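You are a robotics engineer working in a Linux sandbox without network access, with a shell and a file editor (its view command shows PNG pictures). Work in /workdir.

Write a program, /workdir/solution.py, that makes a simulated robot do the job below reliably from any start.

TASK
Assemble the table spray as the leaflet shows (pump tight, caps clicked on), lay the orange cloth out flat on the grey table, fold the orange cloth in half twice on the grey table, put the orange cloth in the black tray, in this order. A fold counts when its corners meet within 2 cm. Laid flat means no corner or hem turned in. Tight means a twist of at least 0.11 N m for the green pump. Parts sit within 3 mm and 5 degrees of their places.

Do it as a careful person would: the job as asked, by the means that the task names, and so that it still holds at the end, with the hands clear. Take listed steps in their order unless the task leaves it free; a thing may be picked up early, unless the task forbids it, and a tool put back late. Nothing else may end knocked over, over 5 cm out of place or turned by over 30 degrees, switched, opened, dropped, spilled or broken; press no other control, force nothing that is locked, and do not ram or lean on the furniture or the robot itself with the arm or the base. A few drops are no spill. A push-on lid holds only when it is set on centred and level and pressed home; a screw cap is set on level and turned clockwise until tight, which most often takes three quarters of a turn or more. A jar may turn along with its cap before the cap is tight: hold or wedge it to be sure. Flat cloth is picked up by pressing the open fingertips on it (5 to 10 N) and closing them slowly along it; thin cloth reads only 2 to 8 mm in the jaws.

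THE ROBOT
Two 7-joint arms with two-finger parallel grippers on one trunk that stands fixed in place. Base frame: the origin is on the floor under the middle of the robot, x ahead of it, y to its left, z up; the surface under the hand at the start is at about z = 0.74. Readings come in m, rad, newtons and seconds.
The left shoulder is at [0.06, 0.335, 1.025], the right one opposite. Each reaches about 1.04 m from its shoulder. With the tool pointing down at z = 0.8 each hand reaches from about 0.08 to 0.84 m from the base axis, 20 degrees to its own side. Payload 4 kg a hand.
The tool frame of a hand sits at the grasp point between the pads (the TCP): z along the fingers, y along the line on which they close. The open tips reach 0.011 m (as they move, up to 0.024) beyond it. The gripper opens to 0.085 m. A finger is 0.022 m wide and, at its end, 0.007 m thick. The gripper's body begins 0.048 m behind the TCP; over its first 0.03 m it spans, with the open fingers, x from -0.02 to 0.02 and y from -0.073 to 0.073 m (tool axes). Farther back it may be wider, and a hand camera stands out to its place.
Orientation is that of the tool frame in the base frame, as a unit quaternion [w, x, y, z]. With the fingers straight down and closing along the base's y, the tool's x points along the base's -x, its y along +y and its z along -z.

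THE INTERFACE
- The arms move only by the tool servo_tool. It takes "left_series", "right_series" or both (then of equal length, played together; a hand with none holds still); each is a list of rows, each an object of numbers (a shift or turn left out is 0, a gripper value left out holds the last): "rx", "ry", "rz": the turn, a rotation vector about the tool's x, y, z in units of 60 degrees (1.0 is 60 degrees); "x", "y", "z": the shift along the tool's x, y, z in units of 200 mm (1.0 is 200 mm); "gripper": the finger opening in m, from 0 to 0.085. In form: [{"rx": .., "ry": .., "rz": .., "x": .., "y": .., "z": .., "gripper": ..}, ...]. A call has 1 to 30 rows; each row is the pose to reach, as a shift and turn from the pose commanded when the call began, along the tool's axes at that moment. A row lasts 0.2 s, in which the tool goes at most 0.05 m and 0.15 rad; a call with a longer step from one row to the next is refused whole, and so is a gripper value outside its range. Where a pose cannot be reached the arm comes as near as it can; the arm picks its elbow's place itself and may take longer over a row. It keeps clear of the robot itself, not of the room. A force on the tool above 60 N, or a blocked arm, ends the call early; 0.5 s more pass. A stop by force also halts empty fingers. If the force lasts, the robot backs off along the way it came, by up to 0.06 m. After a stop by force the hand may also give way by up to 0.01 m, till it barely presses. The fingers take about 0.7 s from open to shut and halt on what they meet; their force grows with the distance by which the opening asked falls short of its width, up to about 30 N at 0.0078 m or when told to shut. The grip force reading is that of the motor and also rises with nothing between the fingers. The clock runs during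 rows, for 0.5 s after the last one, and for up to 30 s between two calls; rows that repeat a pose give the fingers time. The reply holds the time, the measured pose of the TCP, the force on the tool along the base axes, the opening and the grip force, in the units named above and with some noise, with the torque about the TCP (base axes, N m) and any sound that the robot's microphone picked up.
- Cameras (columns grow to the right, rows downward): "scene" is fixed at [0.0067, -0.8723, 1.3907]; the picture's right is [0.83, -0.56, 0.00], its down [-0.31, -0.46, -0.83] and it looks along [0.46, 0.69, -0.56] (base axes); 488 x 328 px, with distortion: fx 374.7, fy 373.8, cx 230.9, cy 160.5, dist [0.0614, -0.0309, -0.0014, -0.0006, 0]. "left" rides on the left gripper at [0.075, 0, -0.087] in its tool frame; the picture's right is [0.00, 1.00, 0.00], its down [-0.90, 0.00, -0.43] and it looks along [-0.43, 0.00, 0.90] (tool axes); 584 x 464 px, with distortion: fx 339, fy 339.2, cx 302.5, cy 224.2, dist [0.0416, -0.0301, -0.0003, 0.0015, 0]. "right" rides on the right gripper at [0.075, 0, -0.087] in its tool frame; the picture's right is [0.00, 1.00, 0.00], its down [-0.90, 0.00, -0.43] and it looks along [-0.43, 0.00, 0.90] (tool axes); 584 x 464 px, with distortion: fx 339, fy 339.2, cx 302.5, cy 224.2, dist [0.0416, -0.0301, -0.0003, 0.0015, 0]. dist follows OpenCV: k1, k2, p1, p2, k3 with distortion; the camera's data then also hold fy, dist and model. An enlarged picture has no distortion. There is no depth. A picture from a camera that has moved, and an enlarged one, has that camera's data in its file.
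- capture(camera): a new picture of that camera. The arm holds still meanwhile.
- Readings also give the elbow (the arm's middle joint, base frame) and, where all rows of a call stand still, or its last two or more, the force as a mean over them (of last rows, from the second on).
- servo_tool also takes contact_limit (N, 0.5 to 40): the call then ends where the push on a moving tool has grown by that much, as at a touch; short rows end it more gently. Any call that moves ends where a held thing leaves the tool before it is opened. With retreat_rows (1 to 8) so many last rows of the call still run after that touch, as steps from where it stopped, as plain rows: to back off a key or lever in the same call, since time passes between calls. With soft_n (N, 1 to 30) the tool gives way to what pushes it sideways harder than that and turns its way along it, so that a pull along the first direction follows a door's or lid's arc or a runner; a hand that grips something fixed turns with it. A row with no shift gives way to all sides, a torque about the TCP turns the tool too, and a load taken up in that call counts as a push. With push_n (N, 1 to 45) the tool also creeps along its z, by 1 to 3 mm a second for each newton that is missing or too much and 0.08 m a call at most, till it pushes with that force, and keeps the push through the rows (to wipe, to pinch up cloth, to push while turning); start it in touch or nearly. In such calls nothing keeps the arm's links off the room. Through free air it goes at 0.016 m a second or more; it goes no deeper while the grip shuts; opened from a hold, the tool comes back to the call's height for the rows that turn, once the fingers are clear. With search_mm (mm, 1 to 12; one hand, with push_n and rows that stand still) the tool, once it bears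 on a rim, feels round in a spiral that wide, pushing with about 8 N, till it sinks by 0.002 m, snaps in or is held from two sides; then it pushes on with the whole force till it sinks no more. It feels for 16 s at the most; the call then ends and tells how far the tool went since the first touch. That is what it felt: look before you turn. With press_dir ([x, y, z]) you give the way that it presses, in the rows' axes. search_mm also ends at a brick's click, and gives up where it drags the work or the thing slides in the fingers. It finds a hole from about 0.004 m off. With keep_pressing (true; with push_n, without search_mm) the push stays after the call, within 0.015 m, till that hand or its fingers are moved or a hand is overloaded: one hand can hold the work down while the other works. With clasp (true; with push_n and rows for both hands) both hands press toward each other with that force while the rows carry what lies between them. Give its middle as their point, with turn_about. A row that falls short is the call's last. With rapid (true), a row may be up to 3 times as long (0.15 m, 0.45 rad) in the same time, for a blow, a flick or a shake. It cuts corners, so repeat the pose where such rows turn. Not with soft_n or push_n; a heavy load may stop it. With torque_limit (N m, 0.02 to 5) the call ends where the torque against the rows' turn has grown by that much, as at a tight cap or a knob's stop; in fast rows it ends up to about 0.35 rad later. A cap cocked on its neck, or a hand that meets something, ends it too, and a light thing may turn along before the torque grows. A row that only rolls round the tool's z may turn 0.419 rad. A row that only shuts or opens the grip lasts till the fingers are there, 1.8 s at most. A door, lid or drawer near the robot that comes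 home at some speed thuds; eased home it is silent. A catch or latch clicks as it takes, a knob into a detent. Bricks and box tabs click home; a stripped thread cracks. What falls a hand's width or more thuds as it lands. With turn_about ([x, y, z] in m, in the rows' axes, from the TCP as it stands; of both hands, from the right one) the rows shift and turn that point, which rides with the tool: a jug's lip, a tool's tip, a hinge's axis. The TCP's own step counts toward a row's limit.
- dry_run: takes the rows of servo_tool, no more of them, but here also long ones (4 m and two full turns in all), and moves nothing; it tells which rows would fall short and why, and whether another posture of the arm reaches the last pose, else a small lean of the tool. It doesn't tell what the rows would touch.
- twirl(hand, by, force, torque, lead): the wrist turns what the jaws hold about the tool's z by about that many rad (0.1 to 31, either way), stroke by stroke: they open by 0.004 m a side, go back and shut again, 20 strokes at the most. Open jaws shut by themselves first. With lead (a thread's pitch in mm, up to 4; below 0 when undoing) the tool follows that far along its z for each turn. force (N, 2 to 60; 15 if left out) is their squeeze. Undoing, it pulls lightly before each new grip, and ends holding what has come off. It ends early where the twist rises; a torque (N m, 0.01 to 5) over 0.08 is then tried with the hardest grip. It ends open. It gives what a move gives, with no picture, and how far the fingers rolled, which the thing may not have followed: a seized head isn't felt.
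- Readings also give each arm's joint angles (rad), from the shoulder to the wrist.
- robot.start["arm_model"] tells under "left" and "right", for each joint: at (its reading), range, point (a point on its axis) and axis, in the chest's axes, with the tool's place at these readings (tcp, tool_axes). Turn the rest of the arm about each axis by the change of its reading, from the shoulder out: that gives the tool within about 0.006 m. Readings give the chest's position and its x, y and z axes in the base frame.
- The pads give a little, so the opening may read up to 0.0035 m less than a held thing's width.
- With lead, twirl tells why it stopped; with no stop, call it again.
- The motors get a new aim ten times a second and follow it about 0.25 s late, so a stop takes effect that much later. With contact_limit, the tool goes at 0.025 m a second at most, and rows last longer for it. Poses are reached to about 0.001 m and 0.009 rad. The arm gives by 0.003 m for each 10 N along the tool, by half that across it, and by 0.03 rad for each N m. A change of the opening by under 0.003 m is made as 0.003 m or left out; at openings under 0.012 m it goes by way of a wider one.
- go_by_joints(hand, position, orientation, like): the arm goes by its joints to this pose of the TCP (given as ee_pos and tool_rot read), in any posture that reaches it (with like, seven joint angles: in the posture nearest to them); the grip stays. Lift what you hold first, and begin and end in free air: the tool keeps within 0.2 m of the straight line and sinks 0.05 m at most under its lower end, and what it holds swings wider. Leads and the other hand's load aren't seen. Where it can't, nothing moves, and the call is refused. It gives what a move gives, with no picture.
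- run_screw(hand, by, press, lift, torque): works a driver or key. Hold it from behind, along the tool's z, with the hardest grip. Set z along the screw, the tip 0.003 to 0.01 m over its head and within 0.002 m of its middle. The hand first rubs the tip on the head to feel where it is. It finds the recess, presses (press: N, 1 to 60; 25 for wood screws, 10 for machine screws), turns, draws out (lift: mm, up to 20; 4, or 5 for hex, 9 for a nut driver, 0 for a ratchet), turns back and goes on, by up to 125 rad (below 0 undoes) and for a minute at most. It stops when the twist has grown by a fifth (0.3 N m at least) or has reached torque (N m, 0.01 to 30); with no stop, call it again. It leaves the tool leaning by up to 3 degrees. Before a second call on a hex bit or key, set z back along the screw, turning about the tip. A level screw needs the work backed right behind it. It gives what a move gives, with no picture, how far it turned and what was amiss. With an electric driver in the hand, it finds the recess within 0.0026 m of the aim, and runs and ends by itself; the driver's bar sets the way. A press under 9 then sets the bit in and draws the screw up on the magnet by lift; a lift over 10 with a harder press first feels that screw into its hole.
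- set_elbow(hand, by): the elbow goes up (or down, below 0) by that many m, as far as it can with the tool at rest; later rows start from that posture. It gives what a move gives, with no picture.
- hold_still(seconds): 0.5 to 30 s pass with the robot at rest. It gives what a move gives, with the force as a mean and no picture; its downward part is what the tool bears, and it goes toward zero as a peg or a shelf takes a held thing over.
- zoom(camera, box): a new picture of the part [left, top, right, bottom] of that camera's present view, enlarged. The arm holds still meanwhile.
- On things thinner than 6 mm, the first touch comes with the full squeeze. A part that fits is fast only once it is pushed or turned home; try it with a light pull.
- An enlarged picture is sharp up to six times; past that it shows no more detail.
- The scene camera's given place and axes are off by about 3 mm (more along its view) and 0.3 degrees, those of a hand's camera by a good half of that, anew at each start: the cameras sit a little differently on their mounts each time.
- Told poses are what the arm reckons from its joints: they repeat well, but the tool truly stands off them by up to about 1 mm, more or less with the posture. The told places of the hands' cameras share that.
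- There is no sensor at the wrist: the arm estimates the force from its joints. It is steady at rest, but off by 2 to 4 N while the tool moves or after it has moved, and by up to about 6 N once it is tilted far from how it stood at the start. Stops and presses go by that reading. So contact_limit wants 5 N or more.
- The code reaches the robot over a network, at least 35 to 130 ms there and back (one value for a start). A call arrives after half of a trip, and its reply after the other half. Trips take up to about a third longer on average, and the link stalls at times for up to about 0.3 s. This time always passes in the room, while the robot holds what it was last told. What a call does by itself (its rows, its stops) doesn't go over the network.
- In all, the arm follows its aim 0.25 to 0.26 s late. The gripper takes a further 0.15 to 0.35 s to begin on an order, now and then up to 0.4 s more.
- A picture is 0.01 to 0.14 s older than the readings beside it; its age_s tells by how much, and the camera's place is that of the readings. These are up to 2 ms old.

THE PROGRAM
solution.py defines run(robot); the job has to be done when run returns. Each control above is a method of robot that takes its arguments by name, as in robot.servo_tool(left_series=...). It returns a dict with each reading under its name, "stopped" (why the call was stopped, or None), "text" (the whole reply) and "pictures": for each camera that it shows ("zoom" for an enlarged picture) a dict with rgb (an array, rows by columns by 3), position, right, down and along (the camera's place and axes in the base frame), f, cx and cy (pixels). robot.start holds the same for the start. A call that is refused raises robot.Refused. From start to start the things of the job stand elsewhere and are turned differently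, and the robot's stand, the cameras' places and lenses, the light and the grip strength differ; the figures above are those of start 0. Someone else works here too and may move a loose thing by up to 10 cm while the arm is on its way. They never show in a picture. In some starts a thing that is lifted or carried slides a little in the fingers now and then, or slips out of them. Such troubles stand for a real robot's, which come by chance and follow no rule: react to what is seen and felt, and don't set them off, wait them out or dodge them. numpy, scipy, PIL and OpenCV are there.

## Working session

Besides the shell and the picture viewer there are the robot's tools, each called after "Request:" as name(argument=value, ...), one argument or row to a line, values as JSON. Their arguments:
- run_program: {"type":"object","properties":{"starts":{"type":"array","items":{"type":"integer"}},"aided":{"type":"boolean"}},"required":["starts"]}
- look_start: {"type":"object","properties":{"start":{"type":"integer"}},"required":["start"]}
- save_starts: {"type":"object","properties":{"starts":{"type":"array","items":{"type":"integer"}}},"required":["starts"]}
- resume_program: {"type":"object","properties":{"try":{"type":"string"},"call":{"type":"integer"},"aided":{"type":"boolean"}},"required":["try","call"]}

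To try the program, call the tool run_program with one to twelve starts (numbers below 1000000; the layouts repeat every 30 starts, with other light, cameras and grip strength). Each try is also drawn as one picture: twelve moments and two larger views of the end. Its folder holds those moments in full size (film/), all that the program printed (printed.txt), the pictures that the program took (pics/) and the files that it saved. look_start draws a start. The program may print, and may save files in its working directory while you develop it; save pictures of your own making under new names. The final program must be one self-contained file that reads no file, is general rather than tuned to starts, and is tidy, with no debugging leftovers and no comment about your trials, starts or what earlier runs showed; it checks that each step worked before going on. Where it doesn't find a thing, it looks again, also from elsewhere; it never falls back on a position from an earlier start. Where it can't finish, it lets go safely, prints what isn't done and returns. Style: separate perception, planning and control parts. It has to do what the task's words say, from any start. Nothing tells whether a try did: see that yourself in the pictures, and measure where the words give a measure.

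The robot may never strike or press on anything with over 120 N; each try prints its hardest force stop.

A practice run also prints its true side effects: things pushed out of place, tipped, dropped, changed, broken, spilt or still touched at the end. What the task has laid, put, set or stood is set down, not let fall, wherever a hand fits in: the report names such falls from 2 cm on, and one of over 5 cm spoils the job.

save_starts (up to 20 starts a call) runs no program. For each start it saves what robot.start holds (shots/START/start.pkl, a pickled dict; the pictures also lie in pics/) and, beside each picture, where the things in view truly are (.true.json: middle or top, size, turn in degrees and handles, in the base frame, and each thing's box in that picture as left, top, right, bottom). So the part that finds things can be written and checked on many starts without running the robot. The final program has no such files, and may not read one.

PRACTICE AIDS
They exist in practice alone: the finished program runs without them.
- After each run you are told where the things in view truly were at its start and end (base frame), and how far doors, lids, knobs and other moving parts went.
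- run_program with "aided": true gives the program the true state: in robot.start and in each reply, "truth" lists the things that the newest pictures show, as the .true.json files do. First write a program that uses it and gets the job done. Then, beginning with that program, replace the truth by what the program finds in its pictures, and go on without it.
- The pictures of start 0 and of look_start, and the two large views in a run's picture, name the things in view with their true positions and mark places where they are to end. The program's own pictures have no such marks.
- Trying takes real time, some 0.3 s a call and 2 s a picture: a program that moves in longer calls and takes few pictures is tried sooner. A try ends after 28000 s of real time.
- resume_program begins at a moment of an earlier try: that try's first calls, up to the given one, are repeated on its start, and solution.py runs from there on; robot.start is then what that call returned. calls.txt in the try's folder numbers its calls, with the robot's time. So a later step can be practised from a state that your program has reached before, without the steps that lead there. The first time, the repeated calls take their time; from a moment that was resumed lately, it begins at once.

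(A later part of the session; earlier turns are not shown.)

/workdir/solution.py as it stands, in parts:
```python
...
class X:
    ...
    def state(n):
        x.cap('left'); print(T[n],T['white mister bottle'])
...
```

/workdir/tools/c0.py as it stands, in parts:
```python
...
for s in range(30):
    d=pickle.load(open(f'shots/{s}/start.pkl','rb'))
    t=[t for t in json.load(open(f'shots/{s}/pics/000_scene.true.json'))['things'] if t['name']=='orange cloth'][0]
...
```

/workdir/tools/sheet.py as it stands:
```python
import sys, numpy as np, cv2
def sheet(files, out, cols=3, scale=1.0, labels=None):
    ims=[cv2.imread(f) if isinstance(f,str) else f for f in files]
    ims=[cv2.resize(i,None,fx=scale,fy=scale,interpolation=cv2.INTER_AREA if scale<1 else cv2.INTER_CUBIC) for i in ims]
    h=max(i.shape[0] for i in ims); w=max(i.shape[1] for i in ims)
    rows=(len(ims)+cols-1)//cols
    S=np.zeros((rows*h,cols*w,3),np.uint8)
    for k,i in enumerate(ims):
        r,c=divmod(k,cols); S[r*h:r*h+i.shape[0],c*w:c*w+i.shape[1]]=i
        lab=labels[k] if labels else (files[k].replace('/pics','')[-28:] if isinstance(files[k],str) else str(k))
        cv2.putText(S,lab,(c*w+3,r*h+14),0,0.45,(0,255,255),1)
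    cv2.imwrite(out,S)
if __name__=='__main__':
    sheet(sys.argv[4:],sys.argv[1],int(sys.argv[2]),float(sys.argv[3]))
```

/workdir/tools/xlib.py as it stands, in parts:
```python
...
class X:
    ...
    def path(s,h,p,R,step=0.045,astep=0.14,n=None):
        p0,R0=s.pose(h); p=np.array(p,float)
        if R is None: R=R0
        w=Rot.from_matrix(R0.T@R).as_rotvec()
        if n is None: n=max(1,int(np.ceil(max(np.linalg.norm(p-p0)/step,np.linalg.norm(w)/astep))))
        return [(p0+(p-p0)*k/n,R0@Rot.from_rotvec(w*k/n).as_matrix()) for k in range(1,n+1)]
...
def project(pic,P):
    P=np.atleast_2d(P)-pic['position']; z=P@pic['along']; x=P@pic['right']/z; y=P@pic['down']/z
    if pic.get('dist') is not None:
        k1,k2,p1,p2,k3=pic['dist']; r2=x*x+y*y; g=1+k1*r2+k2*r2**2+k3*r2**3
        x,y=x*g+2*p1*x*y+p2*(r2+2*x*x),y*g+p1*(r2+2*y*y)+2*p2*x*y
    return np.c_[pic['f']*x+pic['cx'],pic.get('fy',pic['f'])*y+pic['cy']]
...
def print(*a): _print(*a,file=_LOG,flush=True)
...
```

```bash
cd /workdir; ls runs/005*; cat runs/005_start0/log.txt | cut -c1-600; echo; cat runs/005_start7/log.txt | grep -v "^move.*stop None" | sed "s/'size': [^]]*], //g; s/'name': //g"
```

```text
runs/005_start0:
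calls.txt
film
film.png
front_40.pkl
front_open.pkl
front_shut.pkl
log.txt
pics
printed.txt
side_open.pkl
solution.py

runs/005_start7:
calls.txt
film
film.png
log.txt
pics
printed.txt
solution.py
move right -> [ 0.45 -0.2   0.9 ] err [-0.4  0.3  0.2] ang 0.2 F [-0.2, 0.3, -1.0] open 0.0853 stop None t 1.8
joints left [0.4499, 0.1501, 0.9503] [-0.972, 1.384, -1.051, 1.943, -0.599, 0.826, 2.365] [0.2849, 0.6759, 1.1081] None 5.3
move right -> [ 0.45 -0.2   0.9 ] err [-1.4  0.5 -0.2] ang 3.9 F [-0.2, 1.3, 0.2] open 0.0853 stop None t 8.7
grip right 0.0 0.0 22.1 None
grip right 0.04 0.0401 0.0 None
move right -> [ 0.4152 -0.1892  0.8981] err [-0.1 -0.1 -0.2] ang 0.4 F [-0.5, 1.5, -1.5] open 0.0401 stop None t 14.9
move right -> [ 0.4258 -0.2477  0.862 ] err [ 0.2 -0.1  0.4] ang 0.4 F [-1.0, 0.6, -0.9] open 0.0401 stop None t 16.0
move right -> [ 0.4258 -0.2477  0.862 ] err [-0.   0.1 -0.1] ang 0.4 F [-0.7, 0.8, -1.7] open 0.0401 stop None t 17.0
move right -> [ 0.4162 -0.2437  0.9006] err [-0.4  0.3  0. ] ang 0.4 F [-0.2, 0.4, -0.4] open 0.0401 stop None t 17.9
move right -> [ 0.4162 -0.2437  0.9006] err [ 0.6 -0.1  0. ] ang 0.2 F [-0.6, 1.4, -1.3] open 0.0401 stop None t 18.9
move right -> [ 0.4162 -0.2437  0.9006] err [ 0.5 -0.1  0. ] ang 0.2 F [-0.6, 1.4, -1.4] open 0.0401 stop None t 19.8
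move right -> [ 0.4162 -0.2437  0.9006] err [-0.4  0.6  0.1] ang 0.2 F [-0.4, 0.6, -1.1] open 0.0401 stop None t 20.7
move right -> [ 0.423  -0.1826  0.8869] err [-1.2 -0.5 -0.8] ang 0.4 F [-0.7, 0.7, -0.7] open 0.0401 stop None t 22.1
move right -> [ 0.423  -0.1826  0.8869] err [0.2 0.  0.1] ang 0.4 F [-1.3, 0.6, -0.3] open 0.0401 stop None t 23.0
{'stopped': None, 'text': 'right hand would fall short: row 1 (row 1: joint 6, 7 at its end (1 is at the shoulder); short by 0.219 m and 0.017 rad; no clear posture reaches the last pose from here)', 'right hand would fall short': 'row 1 (row 1: joint 6, 7 at its end (1 is at the shoulder); short by 0.219 m and 0.017 rad; no clear posture reaches the last pose from here)', 'truth': [{'name': 'white mister bottle', 'centre': [0.606, 0.162, 0.803], 'size': [0.042, 0.042, 0.127], 'yaw': 129.0, 'tilt': 0, 'foot_top_z': [0.74, 0.867]}, {'name': 'yellow neck ring', 'centre': [0.31, 0.251, 0.744], 's

joints right [0.4286, 0.1413, 0.9454] [0.199, 0.623, -0.62, 2.039, -2.267, 0.311, -0.218] [0.299, -0.289, 1.3691] None 9.6
grip right 0.03 0.04 27.1 None
{'white mister bottle', 'centre': [0.445, 0.197, 0.804], 'yaw': 16.0, 'tilt': 0, 'foot_top_z': [0.74, 0.867]}
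grip left 0 0.0316 31.2 None
{'yellow neck ring', 'centre': [0.485, 0.469, 0.938], 'yaw': 68.0, 'tilt': 0, 'foot_top_z': [0.934, 0.943]}
{'yellow neck ring', 'centre': [0.444, 0.197, 0.876], 'yaw': 68.0, 'tilt': 1, 'foot_top_z': [0.872, 0.881]} {'white mister bottle', 'centre': [0.445, 0.197, 0.804], 'yaw': 16.0, 'tilt': 0, 'foot_top_z': [0.74, 0.867]}
move left -> [0.445 0.197 0.86 ] err [ 0.   0.3 31.6] ang 0.3 F [0.3, 0.2, 0.0] open 0.0316 stop stopped in row 4 (left hand): the force on the tool changed by as much as was asked; the commanded pose now lies on the row's line, as far along as the tool got t 30.5
   | time_s: 30.5 | left_ee_pos: [0.445, 0.1973, 0.8916] | left_wrist_force: [0.3, 0.2, 0.0] | left_torque: [0.02, -0.12, 0.06] | left_opening: 0.0316 | left_finger_force: 30.8 | right_ee_pos: [0.4446, 0.1968, 0.8052] | right_wrist_force: [-0.5, 0.6, 2.6] | right_torque: [-0.47, -0.19, -0.13] | right_opening: 0.04 | right_finger_force: 26.8 | stopped in row 4 (left hand): the force on the tool changed by as much as was asked; the commanded pose now lies on the row's line, as far along as the tool got
{'yellow neck ring', 'centre': [0.444, 0.197, 0.87], 'yaw': 68.0, 'tilt': 1, 'foot_top_z': [0.865, 0.875]} {'white mister bottle', 'centre': [0.445, 0.197, 0.804], 'yaw': 16.0, 'tilt': 0, 'foot_top_z': [0.74, 0.867]}
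grip left 0.045 0.0451 0.0 None
{'yellow neck ring', 'centre': [0.444, 0.197, 0.848], 'yaw': 75.0, 'tilt': 0, 'foot_top_z': [0.843, 0.852]} {'white mister bottle', 'centre': [0.445, 0.197, 0.804], 'yaw': 16.0, 'tilt': 0, 'foot_top_z': [0.74, 0.867]}
grip left 0 0.0289 31.0 None
{'green pump', 'centre': [0.585, 0.415, 0.951], 'yaw': -91.0, 'tilt': 0, 'foot_top_z': [0.892, 1.01]}
{'green pump', 'centre': [0.445, 0.197, 0.851], 'yaw': -101.0, 'tilt': 1, 'foot_top_z': [0.792, 0.91]} {'white mister bottle', 'centre': [0.445, 0.197, 0.804], 'yaw': 16.0, 'tilt': 0, 'foot_top_z': [0.74, 0.867]}
move left -> [0.445 0.197 0.867] err [ 0.   0.2 17.1] ang 0.3 F [0.3, 1.6, 1.8] open 0.0284 stop stopped in row 7 (left hand): the force on the tool changed by as much as was asked; the commanded pose now lies on the row's line, as far along as the tool got t 49.9
   | time_s: 49.9 | left_ee_pos: [0.445, 0.1972, 0.8841] | left_wrist_force: [0.3, 1.6, 1.8] | left_torque: [-0.13, -0.15, -0.02] | left_opening: 0.0284 | left_finger_force: 30.2 | right_ee_pos: [0.4447, 0.1968, 0.8052] | right_wrist_force: [-0.5, -0.2, 1.3] | right_torque: [-0.2, -0.08, -0.39] | right_opening: 0.04 | right_finger_force: 26.8 | stopped in row 7 (left hand): the force on the tool changed by as much as was asked; the commanded pose now lies on the row's line, as far along as the tool got
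{'green pump', 'centre': [0.445, 0.197, 0.836], 'yaw': -101.0, 'tilt': 0, 'foot_top_z': [0.776, 0.895]} {'white mister bottle', 'centre': [0.445, 0.197, 0.804], 'yaw': 16.0, 'tilt': 0, 'foot_top_z': [0.74, 0.867]}
   | time_s: 90.1 | left_ee_pos: [0.4443, 0.2002, 0.8807] | left_wrist_force: [0.2, 0.0, 1.6] | left_mean force: [-0.02, 0.1, 1.59] | left_torque: [0.16, -0.01, -0.01] | left_opening: 0.0645 | left_finger_force: 0.1 | right_ee_pos: [0.4447, 0.1967, 0.8051] | right_wrist_force: [-1.0, 0.4, 1.7] | right_mean force: [-0.67, 0.47, 1.83] | right_torque: [-0.28, -0.11, -0.27] | right_opening: 0.04 | right_finger_force: 26.8 | fingers rolled: 9.006 | strokes: 4
[0.243, 0.45, -0.119, 1.874, 0.082, 0.838, 0.693]
{'green pump', 'centre': [0.445, 0.197, 0.831], 'yaw': 102.0, 'tilt': 0, 'foot_top_z': [0.772, 0.89]} {'white mister bottle', 'centre': [0.445, 0.197, 0.804], 'yaw': 16.0, 'tilt': 0, 'foot_top_z': [0.74, 0.867]}
   | time_s: 128.3 | left_ee_pos: [0.4426, 0.2011, 0.8796] | left_wrist_force: [1.0, 0.0, 0.1] | left_torque: [0.25, -0.46, 0.17] | left_opening: 0.0289 | left_finger_force: 30.5 | right_ee_pos: [0.4445, 0.1963, 0.8053] | right_wrist_force: [-1.5, -0.5, 0.3] | right_torque: [-0.12, 0.05, -0.24] | right_opening: 0.04 | right_finger_force: 26.7 | fingers rolled: 3.421 | strokes: 5 | stopped: the arm has no room for the strokes
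[-0.45, 0.853, -1.311, 1.883, 0.918, 1.168, 2.998]
{'green pump', 'centre': [0.445, 0.197, 0.83], 'yaw': -92.0, 'tilt': 0, 'foot_top_z': [0.771, 0.889]} {'white mister bottle', 'centre': [0.445, 0.197, 0.804], 'yaw': 16.0, 'tilt': 0, 'foot_top_z': [0.74, 0.867]}
{'green pump', 'centre': [0.445, 0.197, 0.83], 'yaw': -92.0, 'tilt': 0, 'foot_top_z': [0.771, 0.889]} {'white mister bottle', 'centre': [0.445, 0.197, 0.804], 'yaw': 16.0, 'tilt': 0, 'foot_top_z': [0.74, 0.867]}
grip left 0 0.0157 30.5 None
{'spray button', 'centre': [0.542, 0.312, 0.94], 'yaw': 119.0, 'tilt': 1, 'foot_top_z': [0.932, 0.949]}
{'spray button', 'centre': [0.445, 0.196, 0.902], 'yaw': 119.0, 'tilt': 1, 'foot_top_z': [0.894, 0.911]} {'white mister bottle', 'centre': [0.445, 0.197, 0.804], 'yaw': 16.0, 'tilt': 0, 'foot_top_z': [0.74, 0.867]}
move left -> [0.445 0.197 0.899] err [-0.1  0.  11.5] ang 0.3 F [1.1, 1.0, 1.4] open 0.0157 stop stopped in row 8 (left hand): the force on the tool changed by as much as was asked; the commanded pose now lies on the row's line, as far along as the tool got t 147.2
   | time_s: 147.2 | left_ee_pos: [0.4449, 0.197, 0.9105] | left_wrist_force: [1.1, 1.0, 1.4] | left_torque: [-0.23, -0.06, -0.06] | left_opening: 0.0157 | left_finger_force: 30.8 | right_ee_pos: [0.4446, 0.1964, 0.8049] | right_wrist_force: [-0.8, 0.6, 0.6] | right_torque: [-0.41, -0.03, -0.22] | right_opening: 0.04 | right_finger_force: 27.3 | stopped in row 8 (left hand): the force on the tool changed by as much as was asked; the commanded pose now lies on the row's line, as far along as the tool got
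{'spray button', 'centre': [0.444, 0.197, 0.891], 'yaw': 119.0, 'tilt': 0, 'foot_top_z': [0.882, 0.899]} {'white mister bottle', 'centre': [0.445, 0.197, 0.804], 'yaw': 16.0, 'tilt': 0, 'foot_top_z': [0.74, 0.867]}
   | time_s: 149.4 | left_ee_pos: [0.4452, 0.1965, 0.9092] | left_wrist_force: [1.1, 2.8, 14.6] | left_mean force: [0.97, 2.47, 13.05] | left_torque: [0.0, 0.26, 0.0] | left_opening: 0.0157 | left_finger_force: 29.8 | right_ee_pos: [0.4447, 0.196, 0.8049] | right_wrist_force: [0.1, -0.6, 0.0] | right_mean force: [-0.2, -0.08, 0.2] | right_torque: [-0.26, 0.07, -0.22] | right_opening: 0.04 | right_finger_force: 26.9 | heard: snap
{'spray button', 'centre': [0.445, 0.196, 0.889], 'yaw': 119.0, 'tilt': 0, 'foot_top_z': [0.881, 0.898]} {'white mister bottle', 'centre': [0.445, 0.197, 0.803], 'yaw': 16.0, 'tilt': 0, 'foot_top_z': [0.74, 0.867]}
grip left 0.035 0.0356 0.0 None
{'spray button', 'centre': [0.444, 0.197, 0.89], 'yaw': 119.0, 'tilt': 0, 'foot_top_z': [0.881, 0.898]} {'white mister bottle', 'centre': [0.445, 0.197, 0.804], 'yaw': 16.0, 'tilt': 0, 'foot_top_z': [0.74, 0.867]}
grip left 0 0.0292 31.0 None
{'blue cover', 'centre': [0.344, 0.449, 0.943], 'yaw': -150.0, 'tilt': 1, 'foot_top_z': [0.926, 0.96]}
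{'blue cover', 'centre': [0.444, 0.197, 0.917], 'yaw': -150.0, 'tilt': 0, 'foot_top_z': [0.9, 0.933]} {'white mister bottle', 'centre': [0.445, 0.197, 0.804], 'yaw': 16.0, 'tilt': 0, 'foot_top_z': [0.74, 0.867]}
move left -> [0.445 0.197 0.894] err [ 0.  -0.1 12.4] ang 0.4 F [0.1, 1.2, 2.3] open 0.0292 stop stopped in row 16 (left hand): the force on the tool changed by as much as was asked; the commanded pose now lies on the row's line, as far along as the tool got t 170.5
   | time_s: 170.5 | left_ee_pos: [0.445, 0.1969, 0.9064] | left_wrist_force: [0.1, 1.2, 2.3] | left_torque: [-0.07, 0.08, 0.02] | left_opening: 0.0292 | left_finger_force: 31.2 | right_ee_pos: [0.4447, 0.1963, 0.8051] | right_wrist_force: [0.4, 0.5, 1.2] | right_torque: [-0.24, 0.1, -0.1] | right_opening: 0.04 | right_finger_force: 26.1 | stopped in row 16 (left hand): the force on the tool changed by as much as was asked; the commanded pose now lies on the row's line, as far along as the tool got
{'blue cover', 'centre': [0.445, 0.197, 0.889], 'yaw': -150.0, 'tilt': 0, 'foot_top_z': [0.873, 0.906]} {'white mister bottle', 'centre': [0.445, 0.197, 0.804], 'yaw': 16.0, 'tilt': 0, 'foot_top_z': [0.74, 0.867]}
   | time_s: 172.7 | left_ee_pos: [0.4455, 0.1964, 0.9051] | left_wrist_force: [-1.9, 2.9, 19.9] | left_mean force: [-1.68, 2.72, 17.85] | left_torque: [0.03, 0.12, -0.02] | left_opening: 0.0292 | left_finger_force: 31.0 | right_ee_pos: [0.445, 0.1959, 0.8049] | right_wrist_force: [2.4, -0.3, 0.0] | right_mean force: [1.8, 0.02, 0.24] | right_torque: [-0.25, 0.23, -0.02] | right_opening: 0.04 | right_finger_force: 27.2 | heard: snap
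{'blue cover', 'centre': [0.445, 0.196, 0.888], 'yaw': -150.0, 'tilt': 0, 'foot_top_z': [0.871, 0.905]} {'white mister bottle', 'centre': [0.445, 0.196, 0.803], 'yaw': 16.0, 'tilt': 0, 'foot_top_z': [0.74, 0.867]}
grip left 0.05 0.05 0.1 None
{'blue cover', 'centre': [0.444, 0.197, 0.888], 'yaw': -150.0, 'tilt': 0, 'foot_top_z': [0.872, 0.905]} {'white mister bottle', 'centre': [0.445, 0.197, 0.804], 'yaw': 16.0, 'tilt': 0, 'foot_top_z': [0.74, 0.867]}
grip right 0.085 0.0853 0.1 None
```

```bash
cd /workdir; cat > tools/c1.py <<'E'
import sys; sys.path.insert(0,'tools')
from xlib import *; from sheet import sheet
ims=[]
for n in ['side_open','front_open','front_40','front_shut']:
    pic,_=pickle.load(open(f'runs/005_start0/{n}.pkl','rb'))
    g=np.mgrid[0:520,0:480]; P=np.c_[0.45-0.14+g[1].ravel()/2000,np.full(520*480,-0.2),0.9+0.225-g[0].ravel()/2000]
    uv=project(pic,P).astype(np.float32).reshape(520,480,2)
    im=cv2.remap(pic['rgb'][...,::-1].copy(),uv[...,0],uv[...,1],cv2.INTER_CUBIC); im=(255*(im/255.)**0.6).astype(np.uint8)
    for k in range(0,520,50): cv2.line(im,(0,k),(480,k),(0,200,0) if k!=450 else (0,0,255),1); cv2.putText(im,str(225-k//2),(0,k+12),0,0.4,(0,255,255))
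    for k in range(30,480,50): cv2.line(im,(k,0),(k,520),(0,200,0) if k!=280 else (0,0,255),1); cv2.putText(im,str((k-280)//2),(k,515),0,0.4,(0,255,255))
    ims.append(im)
sheet(ims,'v/a.png',4,1)
E
python3 tools/c1.py; P=runs/005_start7/pics; python3 tools/sheet.py v/b.png 6 0.55 $(ls $P/*.png | grep -v 000_)
```

```text
(no output)
```

View /workdir/v/a.png

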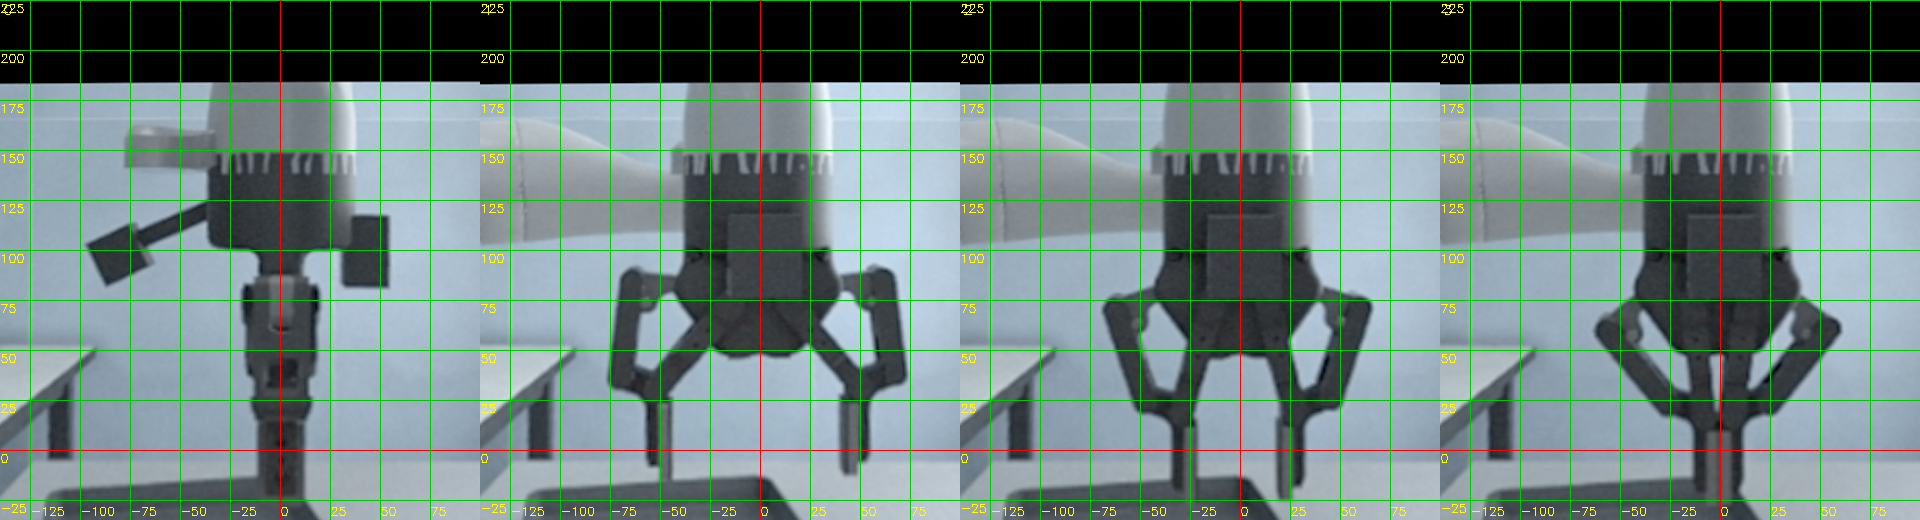

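View /workdir/v/b.png

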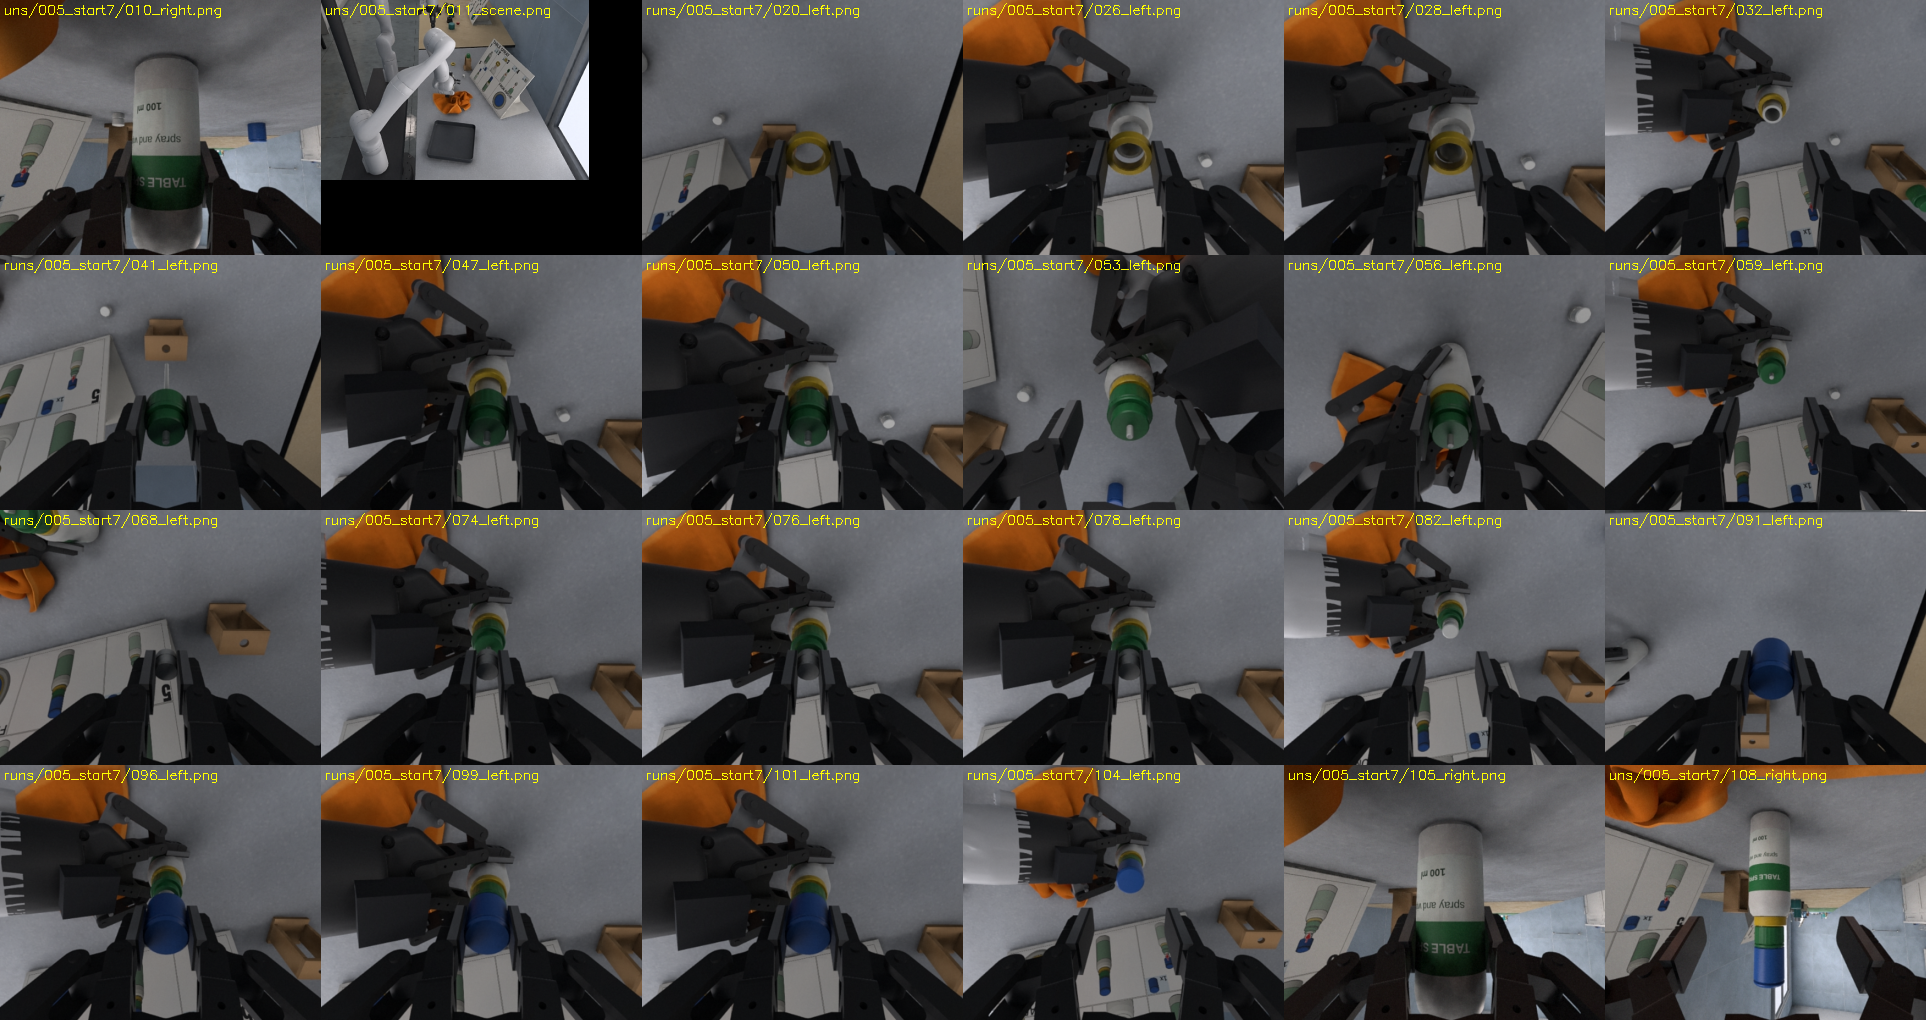

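```bash
cd /workdir; cat > tools/c2.py <<'E'
import sys; sys.path.insert(0,'tools')
from xlib import *; from sheet import sheet
ims=[[],[],[]]
for f in ['runs/004_start8/pics/003_zoom.png','runs/004_start1/pics/003_zoom.png','shots/11/pics/000_right.png','shots/28/pics/000_right.png']:
    im=cv2.imread(f)
    if 'shots' in f:
        m=(im[...,2].astype(int)-im[...,0])>50; ys,xs=np.nonzero(m); cx,cy=int(np.median(xs)),max(116,int(np.median(ys))); im=cv2.resize(im[cy-116:cy+116,max(0,cx-146):cx+146],None,fx=2,fy=2,interpolation=cv2.INTER_CUBIC)
    a=cv2.GaussianBlur(im.astype(np.float32),(0,0),1.5); m=(a[...,2]-a[...,0])>0.4*a[...,2]
    print(np.percentile(a[m],[5,50,95],axis=0))
    ims[0].append(im)
    for k,r in ((1,a[...,1]/a[...,2]),(2,a[...,0]/a[...,2])):
        md=np.median(r[m]); v=np.clip(128+(r-md)*1000,0,255).astype(np.uint8); v[~m]=0
        ims[k].append(cv2.cvtColor(v,cv2.COLOR_GRAY2BGR))
sheet(sum(ims,[]),'v/a.png',4,0.75)
E
python3 tools/c2.py
```

```text
(no output)
```

View /workdir/v/a.png

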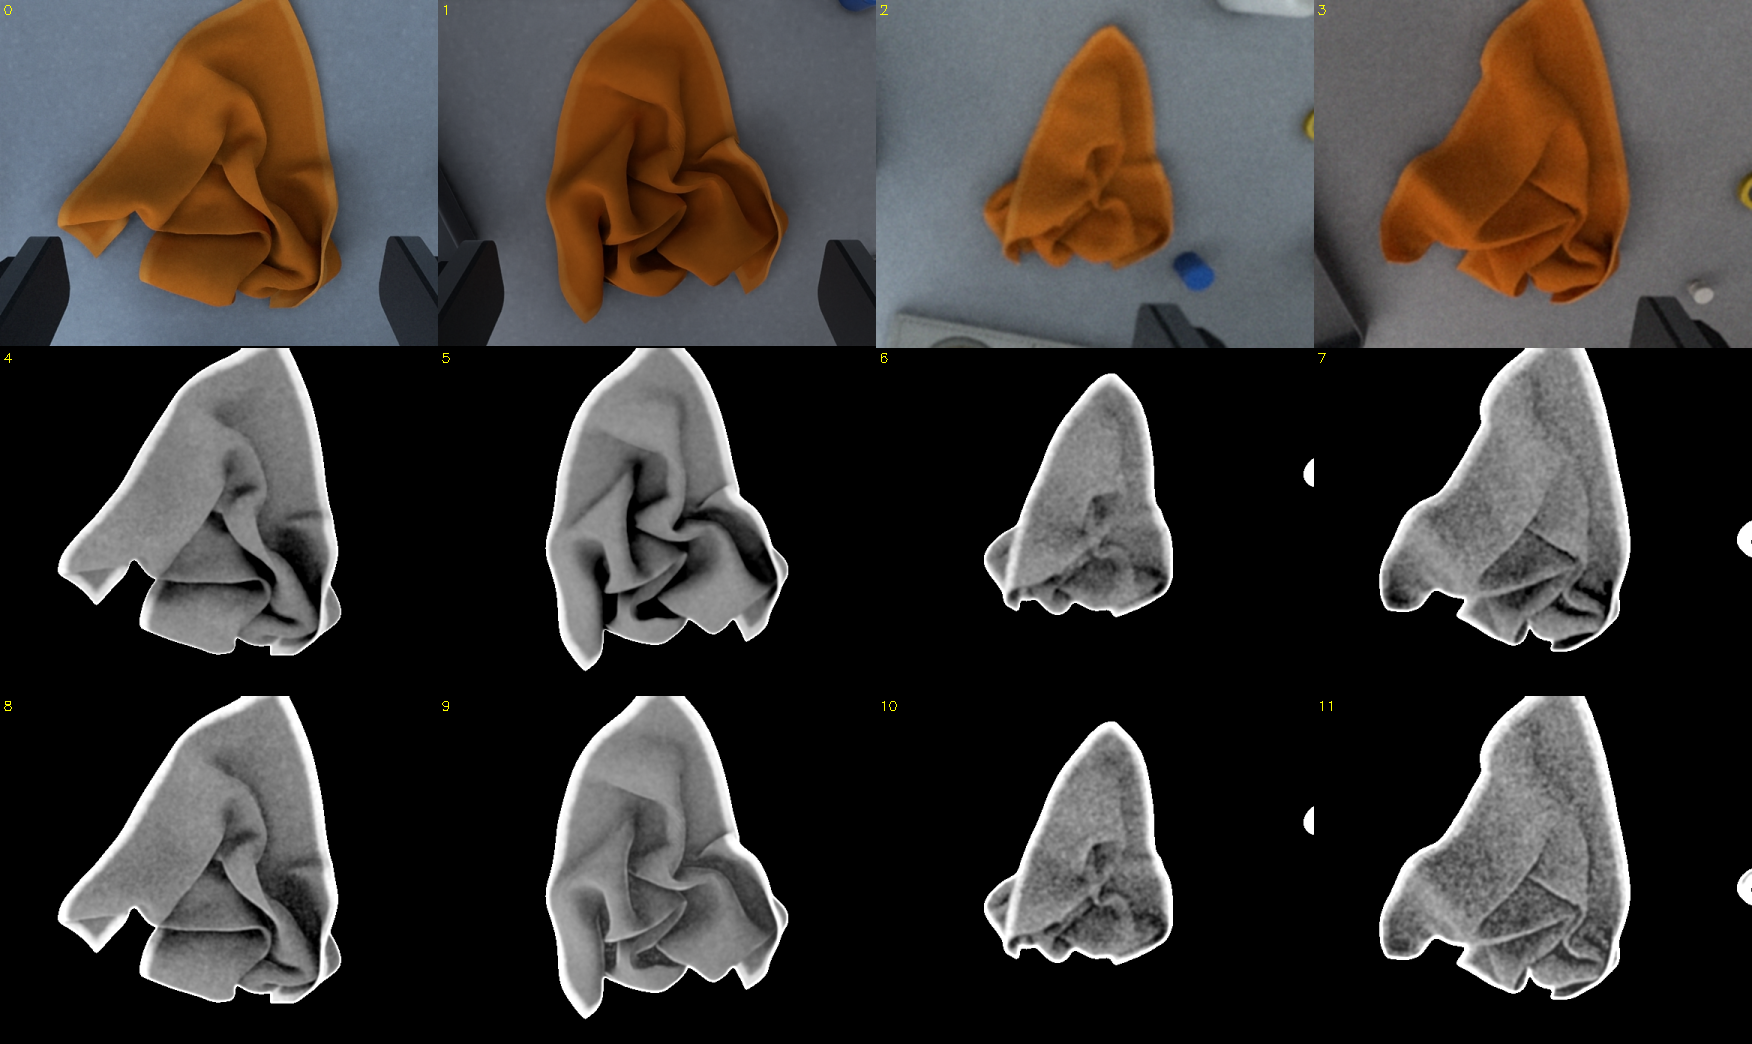

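```bash
cd /workdir; mkdir -p src dev; cat > src/10_base.py <<'E'
import math
from dataclasses import dataclass, field, replace

import cv2
import numpy as np
from scipy import ndimage
from scipy.optimize import least_squares
from scipy.spatial.transform import Rotation

# ======================================================================================
# Geometry (base frame, metres; angles in degrees)
# ======================================================================================

TABLE_Z = 0.74
SIDES = ("left", "right")
SHOULDER = {"left": np.array([0.06, 0.335, 1.025]), "right": np.array([0.06, -0.335, 1.025])}
WRIST_TO_TCP = 0.31
CAMERA_AT = np.array([0.075, 0.0, -0.087])
FINGERS_DOWN = np.diag([-1.0, 1.0, -1.0])
UP = np.array([0.0, 0.0, 1.0])


class Trouble(Exception):
    """A step did not work and cannot be mended."""


def norm(v):
    return float(np.linalg.norm(v))


def unit(v):
    return np.asarray(v, float) / max(norm(v), 1e-12)


def heading(angle):
    return np.array([math.cos(math.radians(angle)), math.sin(math.radians(angle))])


def bearing(v):
    return math.degrees(math.atan2(v[1], v[0]))


def left_of(v):
    return np.array([-v[1], v[0]])


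def nearest_turn(angle, near):
    """The angle, give or take full turns, that lies closest to near."""
    return near + (angle - near + 180.0) % 360.0 - 180.0


def at(xy, height):
    """The point so high above the table."""
    return np.array([xy[0], xy[1], TABLE_Z + height])


def tip_reach(opening):
    """How far the fingertips stand out beyond the TCP: they swing on links."""
    return math.sqrt(0.05715 ** 2 - (opening / 2 - 0.0052) ** 2) - 0.0322


def lean_matrix(lean):
    return Rotation.from_rotvec(np.radians([lean[1], -lean[0], 0.0])).as_matrix()


@dataclass(frozen=True)
class Pose:
    """A tool pose. At yaw 0 the hand's camera is on the robot's side. The fingers point
    away from straight down by the level vector lean."""
    p: np.ndarray
    yaw: float
    lean: np.ndarray = field(default_factory=lambda: np.zeros(2))

    @classmethod
    def from_reading(cls, position, quaternion):
        w, x, y, z = quaternion
        axes = Rotation.from_quat([x, y, z, w]).as_matrix()
        lean = unit(axes[:2, 2]) * math.degrees(math.atan2(norm(axes[:2, 2]), -axes[2, 2]))
        return cls(np.array(position, float), bearing(-(lean_matrix(lean).T @ axes)[:, 0]), lean)

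    @property
    def axes(self):
        return lean_matrix(self.lean) @ Rotation.from_euler("z", self.yaw, degrees=True).as_matrix() @ FINGERS_DOWN

    @property
    def wrist(self):
        return self.p - WRIST_TO_TCP * self.axes[:, 2]

    def shifted(self, by):
        return replace(self, p=self.p + by)

    def raised(self, by):
        return self.shifted(UP * by)

    def at_z(self, z):
        return self.raised(z - self.p[2])

    def placing(self, local, point):
        """This attitude, moved so that the tool-frame point local lies at point."""
        return replace(self, p=np.asarray(point, float) - self.axes @ local)

    def toward(self, other, share):
        return Pose(self.p + (other.p - self.p) * share, self.yaw + (other.yaw - self.yaw) * share,
                    self.lean + (other.lean - self.lean) * share)


def neutral_yaw(side, pose):
    """The yaw at which the last joint is in the middle of its range."""
    return bearing(pose.wrist - SHOULDER[side]) + 180.0


def wrist_roll(side, pose):
    return nearest_turn(pose.yaw - neutral_yaw(side, pose), 0.0)

E
cat > src/40_control.py <<'E'
# ======================================================================================
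# Control
# ======================================================================================

MAX_ROWS = 30
FAST, GENTLE, SLOW = 0.045, 0.025, 0.008          # metres a row
TURN_STEP = 7.5                                   # degrees a row


class Arms:
    """Both arms, their grippers and the cameras."""

    def __init__(self, robot):
        self.robot = robot
        self.state = dict(robot.start)

    def call(self, control, **arguments):
        reply = getattr(self.robot, control)(**arguments)
        self.state.update(reply)
        return reply

    # ---- readings

    def pose(self, side):
        """The measured pose, its yaw counted so that it tells how far the wrist is wound up."""
        pose = Pose.from_reading(self.state[side + "_ee_pos"], self.state[side + "_tool_rot"])
        roll = math.degrees(self.state[side + "_joint angles"][6]) * (1 if side == "right" else -1)
        return replace(pose, yaw=nearest_turn(pose.yaw, neutral_yaw(side, pose) + roll))

    def opening(self, side):
        return self.state[side + "_opening"]

    def force(self, side):
        return np.array(self.state[side + "_wrist_force"])

    # ---- motion

    def play(self, tracks, grips=None, **options):
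        """Runs through a list of poses for each hand, one a row; grips holds an opening or one for each row."""
        count = len(next(iter(tracks.values())))
        grips = {side: np.broadcast_to(grip, count) for side, grip in (grips or {}).items()}
        for first in range(0, count, MAX_ROWS):
            series = {}
            for side, track in tracks.items():
                rows = self._rows(self.pose(side), track[first:first + MAX_ROWS])
                for row, grip in zip(rows, grips[side][first:] if side in grips else ()):
                    row["gripper"] = float(grip)
                series[side + "_series"] = rows
            reply = self.call("servo_tool", **series, **options)
            if reply["stopped"]:
                break
        return reply

    @staticmethod
    def _rows(origin, poses):
        """Rows from origin through the poses; a step that is too long is cut down to what a row allows."""
        back, rows = origin.axes.T, []
        shift, turn = np.zeros(3), Rotation.identity()
        for pose in poses:
            step = back @ (pose.p - origin.p) - shift
            twist = (turn.inv() * Rotation.from_matrix(back @ pose.axes)).as_rotvec()
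            shift = shift + step * min(1.0, 0.049 / max(norm(step), 1e-9))
            turn = turn * Rotation.from_rotvec(twist * min(1.0, 0.147 / max(norm(twist), 1e-9)))
            values = [*(shift / 0.2), *(turn.as_rotvec(degrees=True) / 60.0)]
            rows.append(dict(zip(("x", "y", "z", "rx", "ry", "rz"), map(float, values))))
        return rows

    def tracks(self, routes, speed, wound=False):
        """Poses, one a row, that take each hand through its waypoints, the hands in step."""
        last = {side: self.pose(side) for side in routes}
        tracks = {side: [] for side in routes}
        for waypoints in zip(*routes.values()):
            goals = dict(zip(routes, waypoints))
            if not wound:
                goals = {side: replace(goal, yaw=neutral_yaw(side, goal) + wrist_roll(side, goal))
                         for side, goal in goals.items()}
            rows = max(max(norm(goal.p - last[side].p) / speed,
                           math.hypot(goal.yaw - last[side].yaw, norm(goal.lean - last[side].lean)) / TURN_STEP)
                       for side, goal in goals.items())
            rows = max(1, math.ceil(rows))
            for side, goal in goals.items():
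                tracks[side] += [last[side].toward(goal, (k + 1) / rows) for k in range(rows)]
            last = goals
        return tracks

    def move_all(self, routes, speed=FAST, grips=None, rest=0, **options):
        tracks = self.tracks(routes, speed)
        return self.play({side: track + track[-1:] * rest for side, track in tracks.items()}, grips, **options)

    def move(self, side, *waypoints, speed=FAST, grip=None, rest=0, **options):
        return self.move_all({side: waypoints}, speed, None if grip is None else {side: grip}, rest, **options)

    def miss(self, side, goal):
        return norm(self.pose(side).p - goal.p)

    def settle(self, side, goal, within=0.0004):
        """Corrects the last fraction of a millimetre."""
        for _ in range(3):
            if self.miss(side, goal) < within:
                break
            self.move(side, goal, speed=SLOW, rest=1)

    def stand(self, sides, grips, **options):
        """Rows without motion, one for each opening in grips."""
        return self.call("servo_tool", **{side + "_series": [{"gripper": float(grip)} for grip in grips]
                                          for side in sides}, **options)

    def grip(self, side, opening):
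        self.stand([side], [opening])
        return self.opening(side)

E
cat > dev/common.py <<'E'
import pickle, time
_LOG=open('log.txt','w')
def log(*a): print(*a,file=_LOG,flush=True)
TRUTH={}
np.set_printoptions(precision=4,suppress=True,linewidth=200)
def start_id(robot):
    p=np.array(robot.start['left_ee_pos']+robot.start['right_ee_pos'])
    return int(np.argmin(np.abs(np.array(STARTS)-p).sum(1)))
_call=Arms.call
_N=[0]
def _logged(self,control,**kw):
    rep=_call(self,control,**kw); _N[0]+=1
    for t in rep.get('truth') or []: TRUTH[t['name']]=t
    if control not in('capture','zoom'):
        sides=[s for s in SIDES if s+'_series' in kw or kw.get('hand')==s]
        opt={k:v for k,v in kw.items() if not k.endswith('series')}
        s=''.join(f" {h[0].upper()} {rep[h+'_ee_pos']} y{self.pose(h).yaw:.0f} l{np.round(self.pose(h).lean)} F{rep[h+'_wrist_force']} o{rep[h+'_opening']} g{rep[h+'_finger_force']:.0f}" for h in sides)
        extra={k:v for k,v in rep.items() if not k.startswith(('left_','right_','chest','left joints','right joints')) and k not in('text','truth','pictures','time_s','stopped')}
        log(f"  [{_N[0]}] {rep['time_s']} {control[:5]} {opt or ''}{s} {(rep['stopped'] or '')[:90]} {extra or ''}")
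    return rep
Arms.call=_logged
def cl(tag=''):
    t=TRUTH['orange cloth']; log('CLOTH',tag,t['own_corners'],t['lies_open'],t['top_z']); return np.array(t['own_corners'])
def snap(arms,cam,name,box=None):
    pic=arms.call('capture',camera=cam)['pictures'][cam] if box is None else arms.call('zoom',camera=cam,box=[int(b) for b in box])['pictures']['zoom']
    pickle.dump((pic,dict(TRUTH)),open(f'{_N[0]:03d}_{name}.pkl','wb')); return pic
E
python3 - <<'E'
import pickle
S=[]
for s in range(30):
    d=pickle.load(open(f'shots/{s}/start.pkl','rb')); S.append(d['left_ee_pos']+d['right_ee_pos'])
open('dev/starts.py','w').write('STARTS='+repr(S)+'\n')
E
cat > dev/cloth1.py <<'E'
def sym(side,p,closing,lean=(0,0)):
    c=[Pose(p,closing+k,np.array(lean,float)) for k in(90,-90)]
    return min(c,key=lambda q:abs(wrist_roll(side,q)))
def pinch(arms,side,xy,closing,w=0.035,f=6,lean=(0,0),extra=0.0):
    q=sym(side,at(xy,0),closing,lean); q=q.placing([0,0,tip_reach(w)],at(xy,extra))
    arms.move(side,arms.pose(side).at_z(max(arms.pose(side).p[2],0.88)),q.at_z(0.88),q.raised(0.03),grip=w)
    arms.move(side,q.raised(0.008),speed=SLOW)
    arms.move(side,q.raised(-0.004),speed=0.004,contact_limit=5)
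    arms.stand([side],[w,w]+list(np.linspace(w,0,5)[1:])+[0],push_n=f)
    return q
def overhead(arms,side,xy,name,h=0.42):
    q=Pose(np.zeros(3),0,np.array([-18.,0])).placing(CAMERA_AT,at(xy-[0.02,0],h))
    other='left' if side=='right' else 'right'
    arms.move(other,arms.pose(other).at_z(0.95),Pose(np.array([0.35,0.42 if other=='left' else -0.42,0.98]),90 if other=='left' else -90),grip=0.04)
    arms.move(side,arms.pose(side).at_z(0.95),q,grip=0.085); snap(arms,side,name); return cl(name)
def lay(arms,span,yc,x0,x1):
    P={s:arms.pose(s) for s in SIDES}
    arms.move_all({s:[P[s].raised(0.03)] for s in SIDES},speed=0.015); log('held',[arms.opening(s) for s in SIDES])
    def Q(s,x,h,sp=span): return Pose(at([x,yc+(sp/2 if s=='left' else -sp/2)],h+0.024),YAW[s])
    YAW={s:sym(s,at([x0,yc],0.3),90).yaw for s in SIDES}
    d=norm(P['left'].p-P['right'].p)
    arms.move_all({s:[P[s].raised(0.2),Q(s,x0-0.03,0.33,min(d,span)-0.02),Q(s,x0,0.33)] for s in SIDES},speed=0.03,rest=3); cl('hang')
    arms.move_all({s:[Q(s,x0,0.33,span+0.04)] for s in SIDES},speed=0.002,contact_limit=5); cl('stretch')
    sp=norm(arms.pose('left').p-arms.pose('right').p); log('span',sp); sp-=0.004
    snap(arms,'scene','hang')
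    arms.move_all({s:[Q(s,x0,0.295,sp),Q(s,x0-0.05,0.26,sp),Q(s,x1+0.04,0.03,sp),Q(s,x1,0.004,sp)] for s in SIDES},speed=0.025); cl('laid')
    arms.stand(SIDES,[0.03]); arms.move_all({s:[arms.pose(s).raised(0.08)] for s in SIDES},speed=0.02)
def run(robot):
    arms=Arms(robot); sid=start_id(robot); arms.call('hold_still',seconds=0.5)
    for t in robot.start['truth']: TRUTH[t['name']]=t
    tb=TRUTH['grey table']['top']; edge=tb[0]-0.34; tr=TRUTH['cloth tray']; a=np.radians(tr['yaw']%90)
    yc=tr['top'][1]+0.11*(np.cos(a)+np.sin(a))+0.19
    c=np.array(TRUTH['orange cloth']['centre'])[:2]; C=overhead(arms,'right',c,'heap')
    def inside(i,d): return C[i,:2]+d*unit(c-C[i,:2])
    e=bearing(C[2]-C[3])
    pinch(arms,'left',inside(3,0.025),bearing(c-C[3,:2])); pinch(arms,'right',inside(2,0.02),bearing(c-C[2,:2]))
    lay(arms,0.24,yc,edge+0.39,edge+0.06)
    c=np.array([edge+0.2,yc]); C=overhead(arms,'right',c,'lay1')
    u=unit(C[2,:2]-C[3,:2]); n=left_of(u)
    pinch(arms,'left',C[3,:2]+0.022*u+0.013*n,bearing(u)); snap(arms,'left','pinchL'); pinch(arms,'right',C[2,:2]-0.022*u+0.013*n,bearing(u)); snap(arms,'right','pinchR')
    lay(arms,0.23,yc,edge+0.39,edge+0.06)
    C=overhead(arms,'right',c,'lay2')
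E
cat > tools/build.sh <<'E'
#!/bin/bash
# build.sh [dev files...]: src only if none
cd /workdir
if [ $# -eq 0 ]; then cat src/*.py > solution.py; else cat src/*.py dev/starts.py dev/common.py "$@" > solution.py; fi
python3 -m py_compile solution.py && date
E
chmod +x tools/build.sh; tools/build.sh dev/cloth1.py
```

```text
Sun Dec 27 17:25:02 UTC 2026
```

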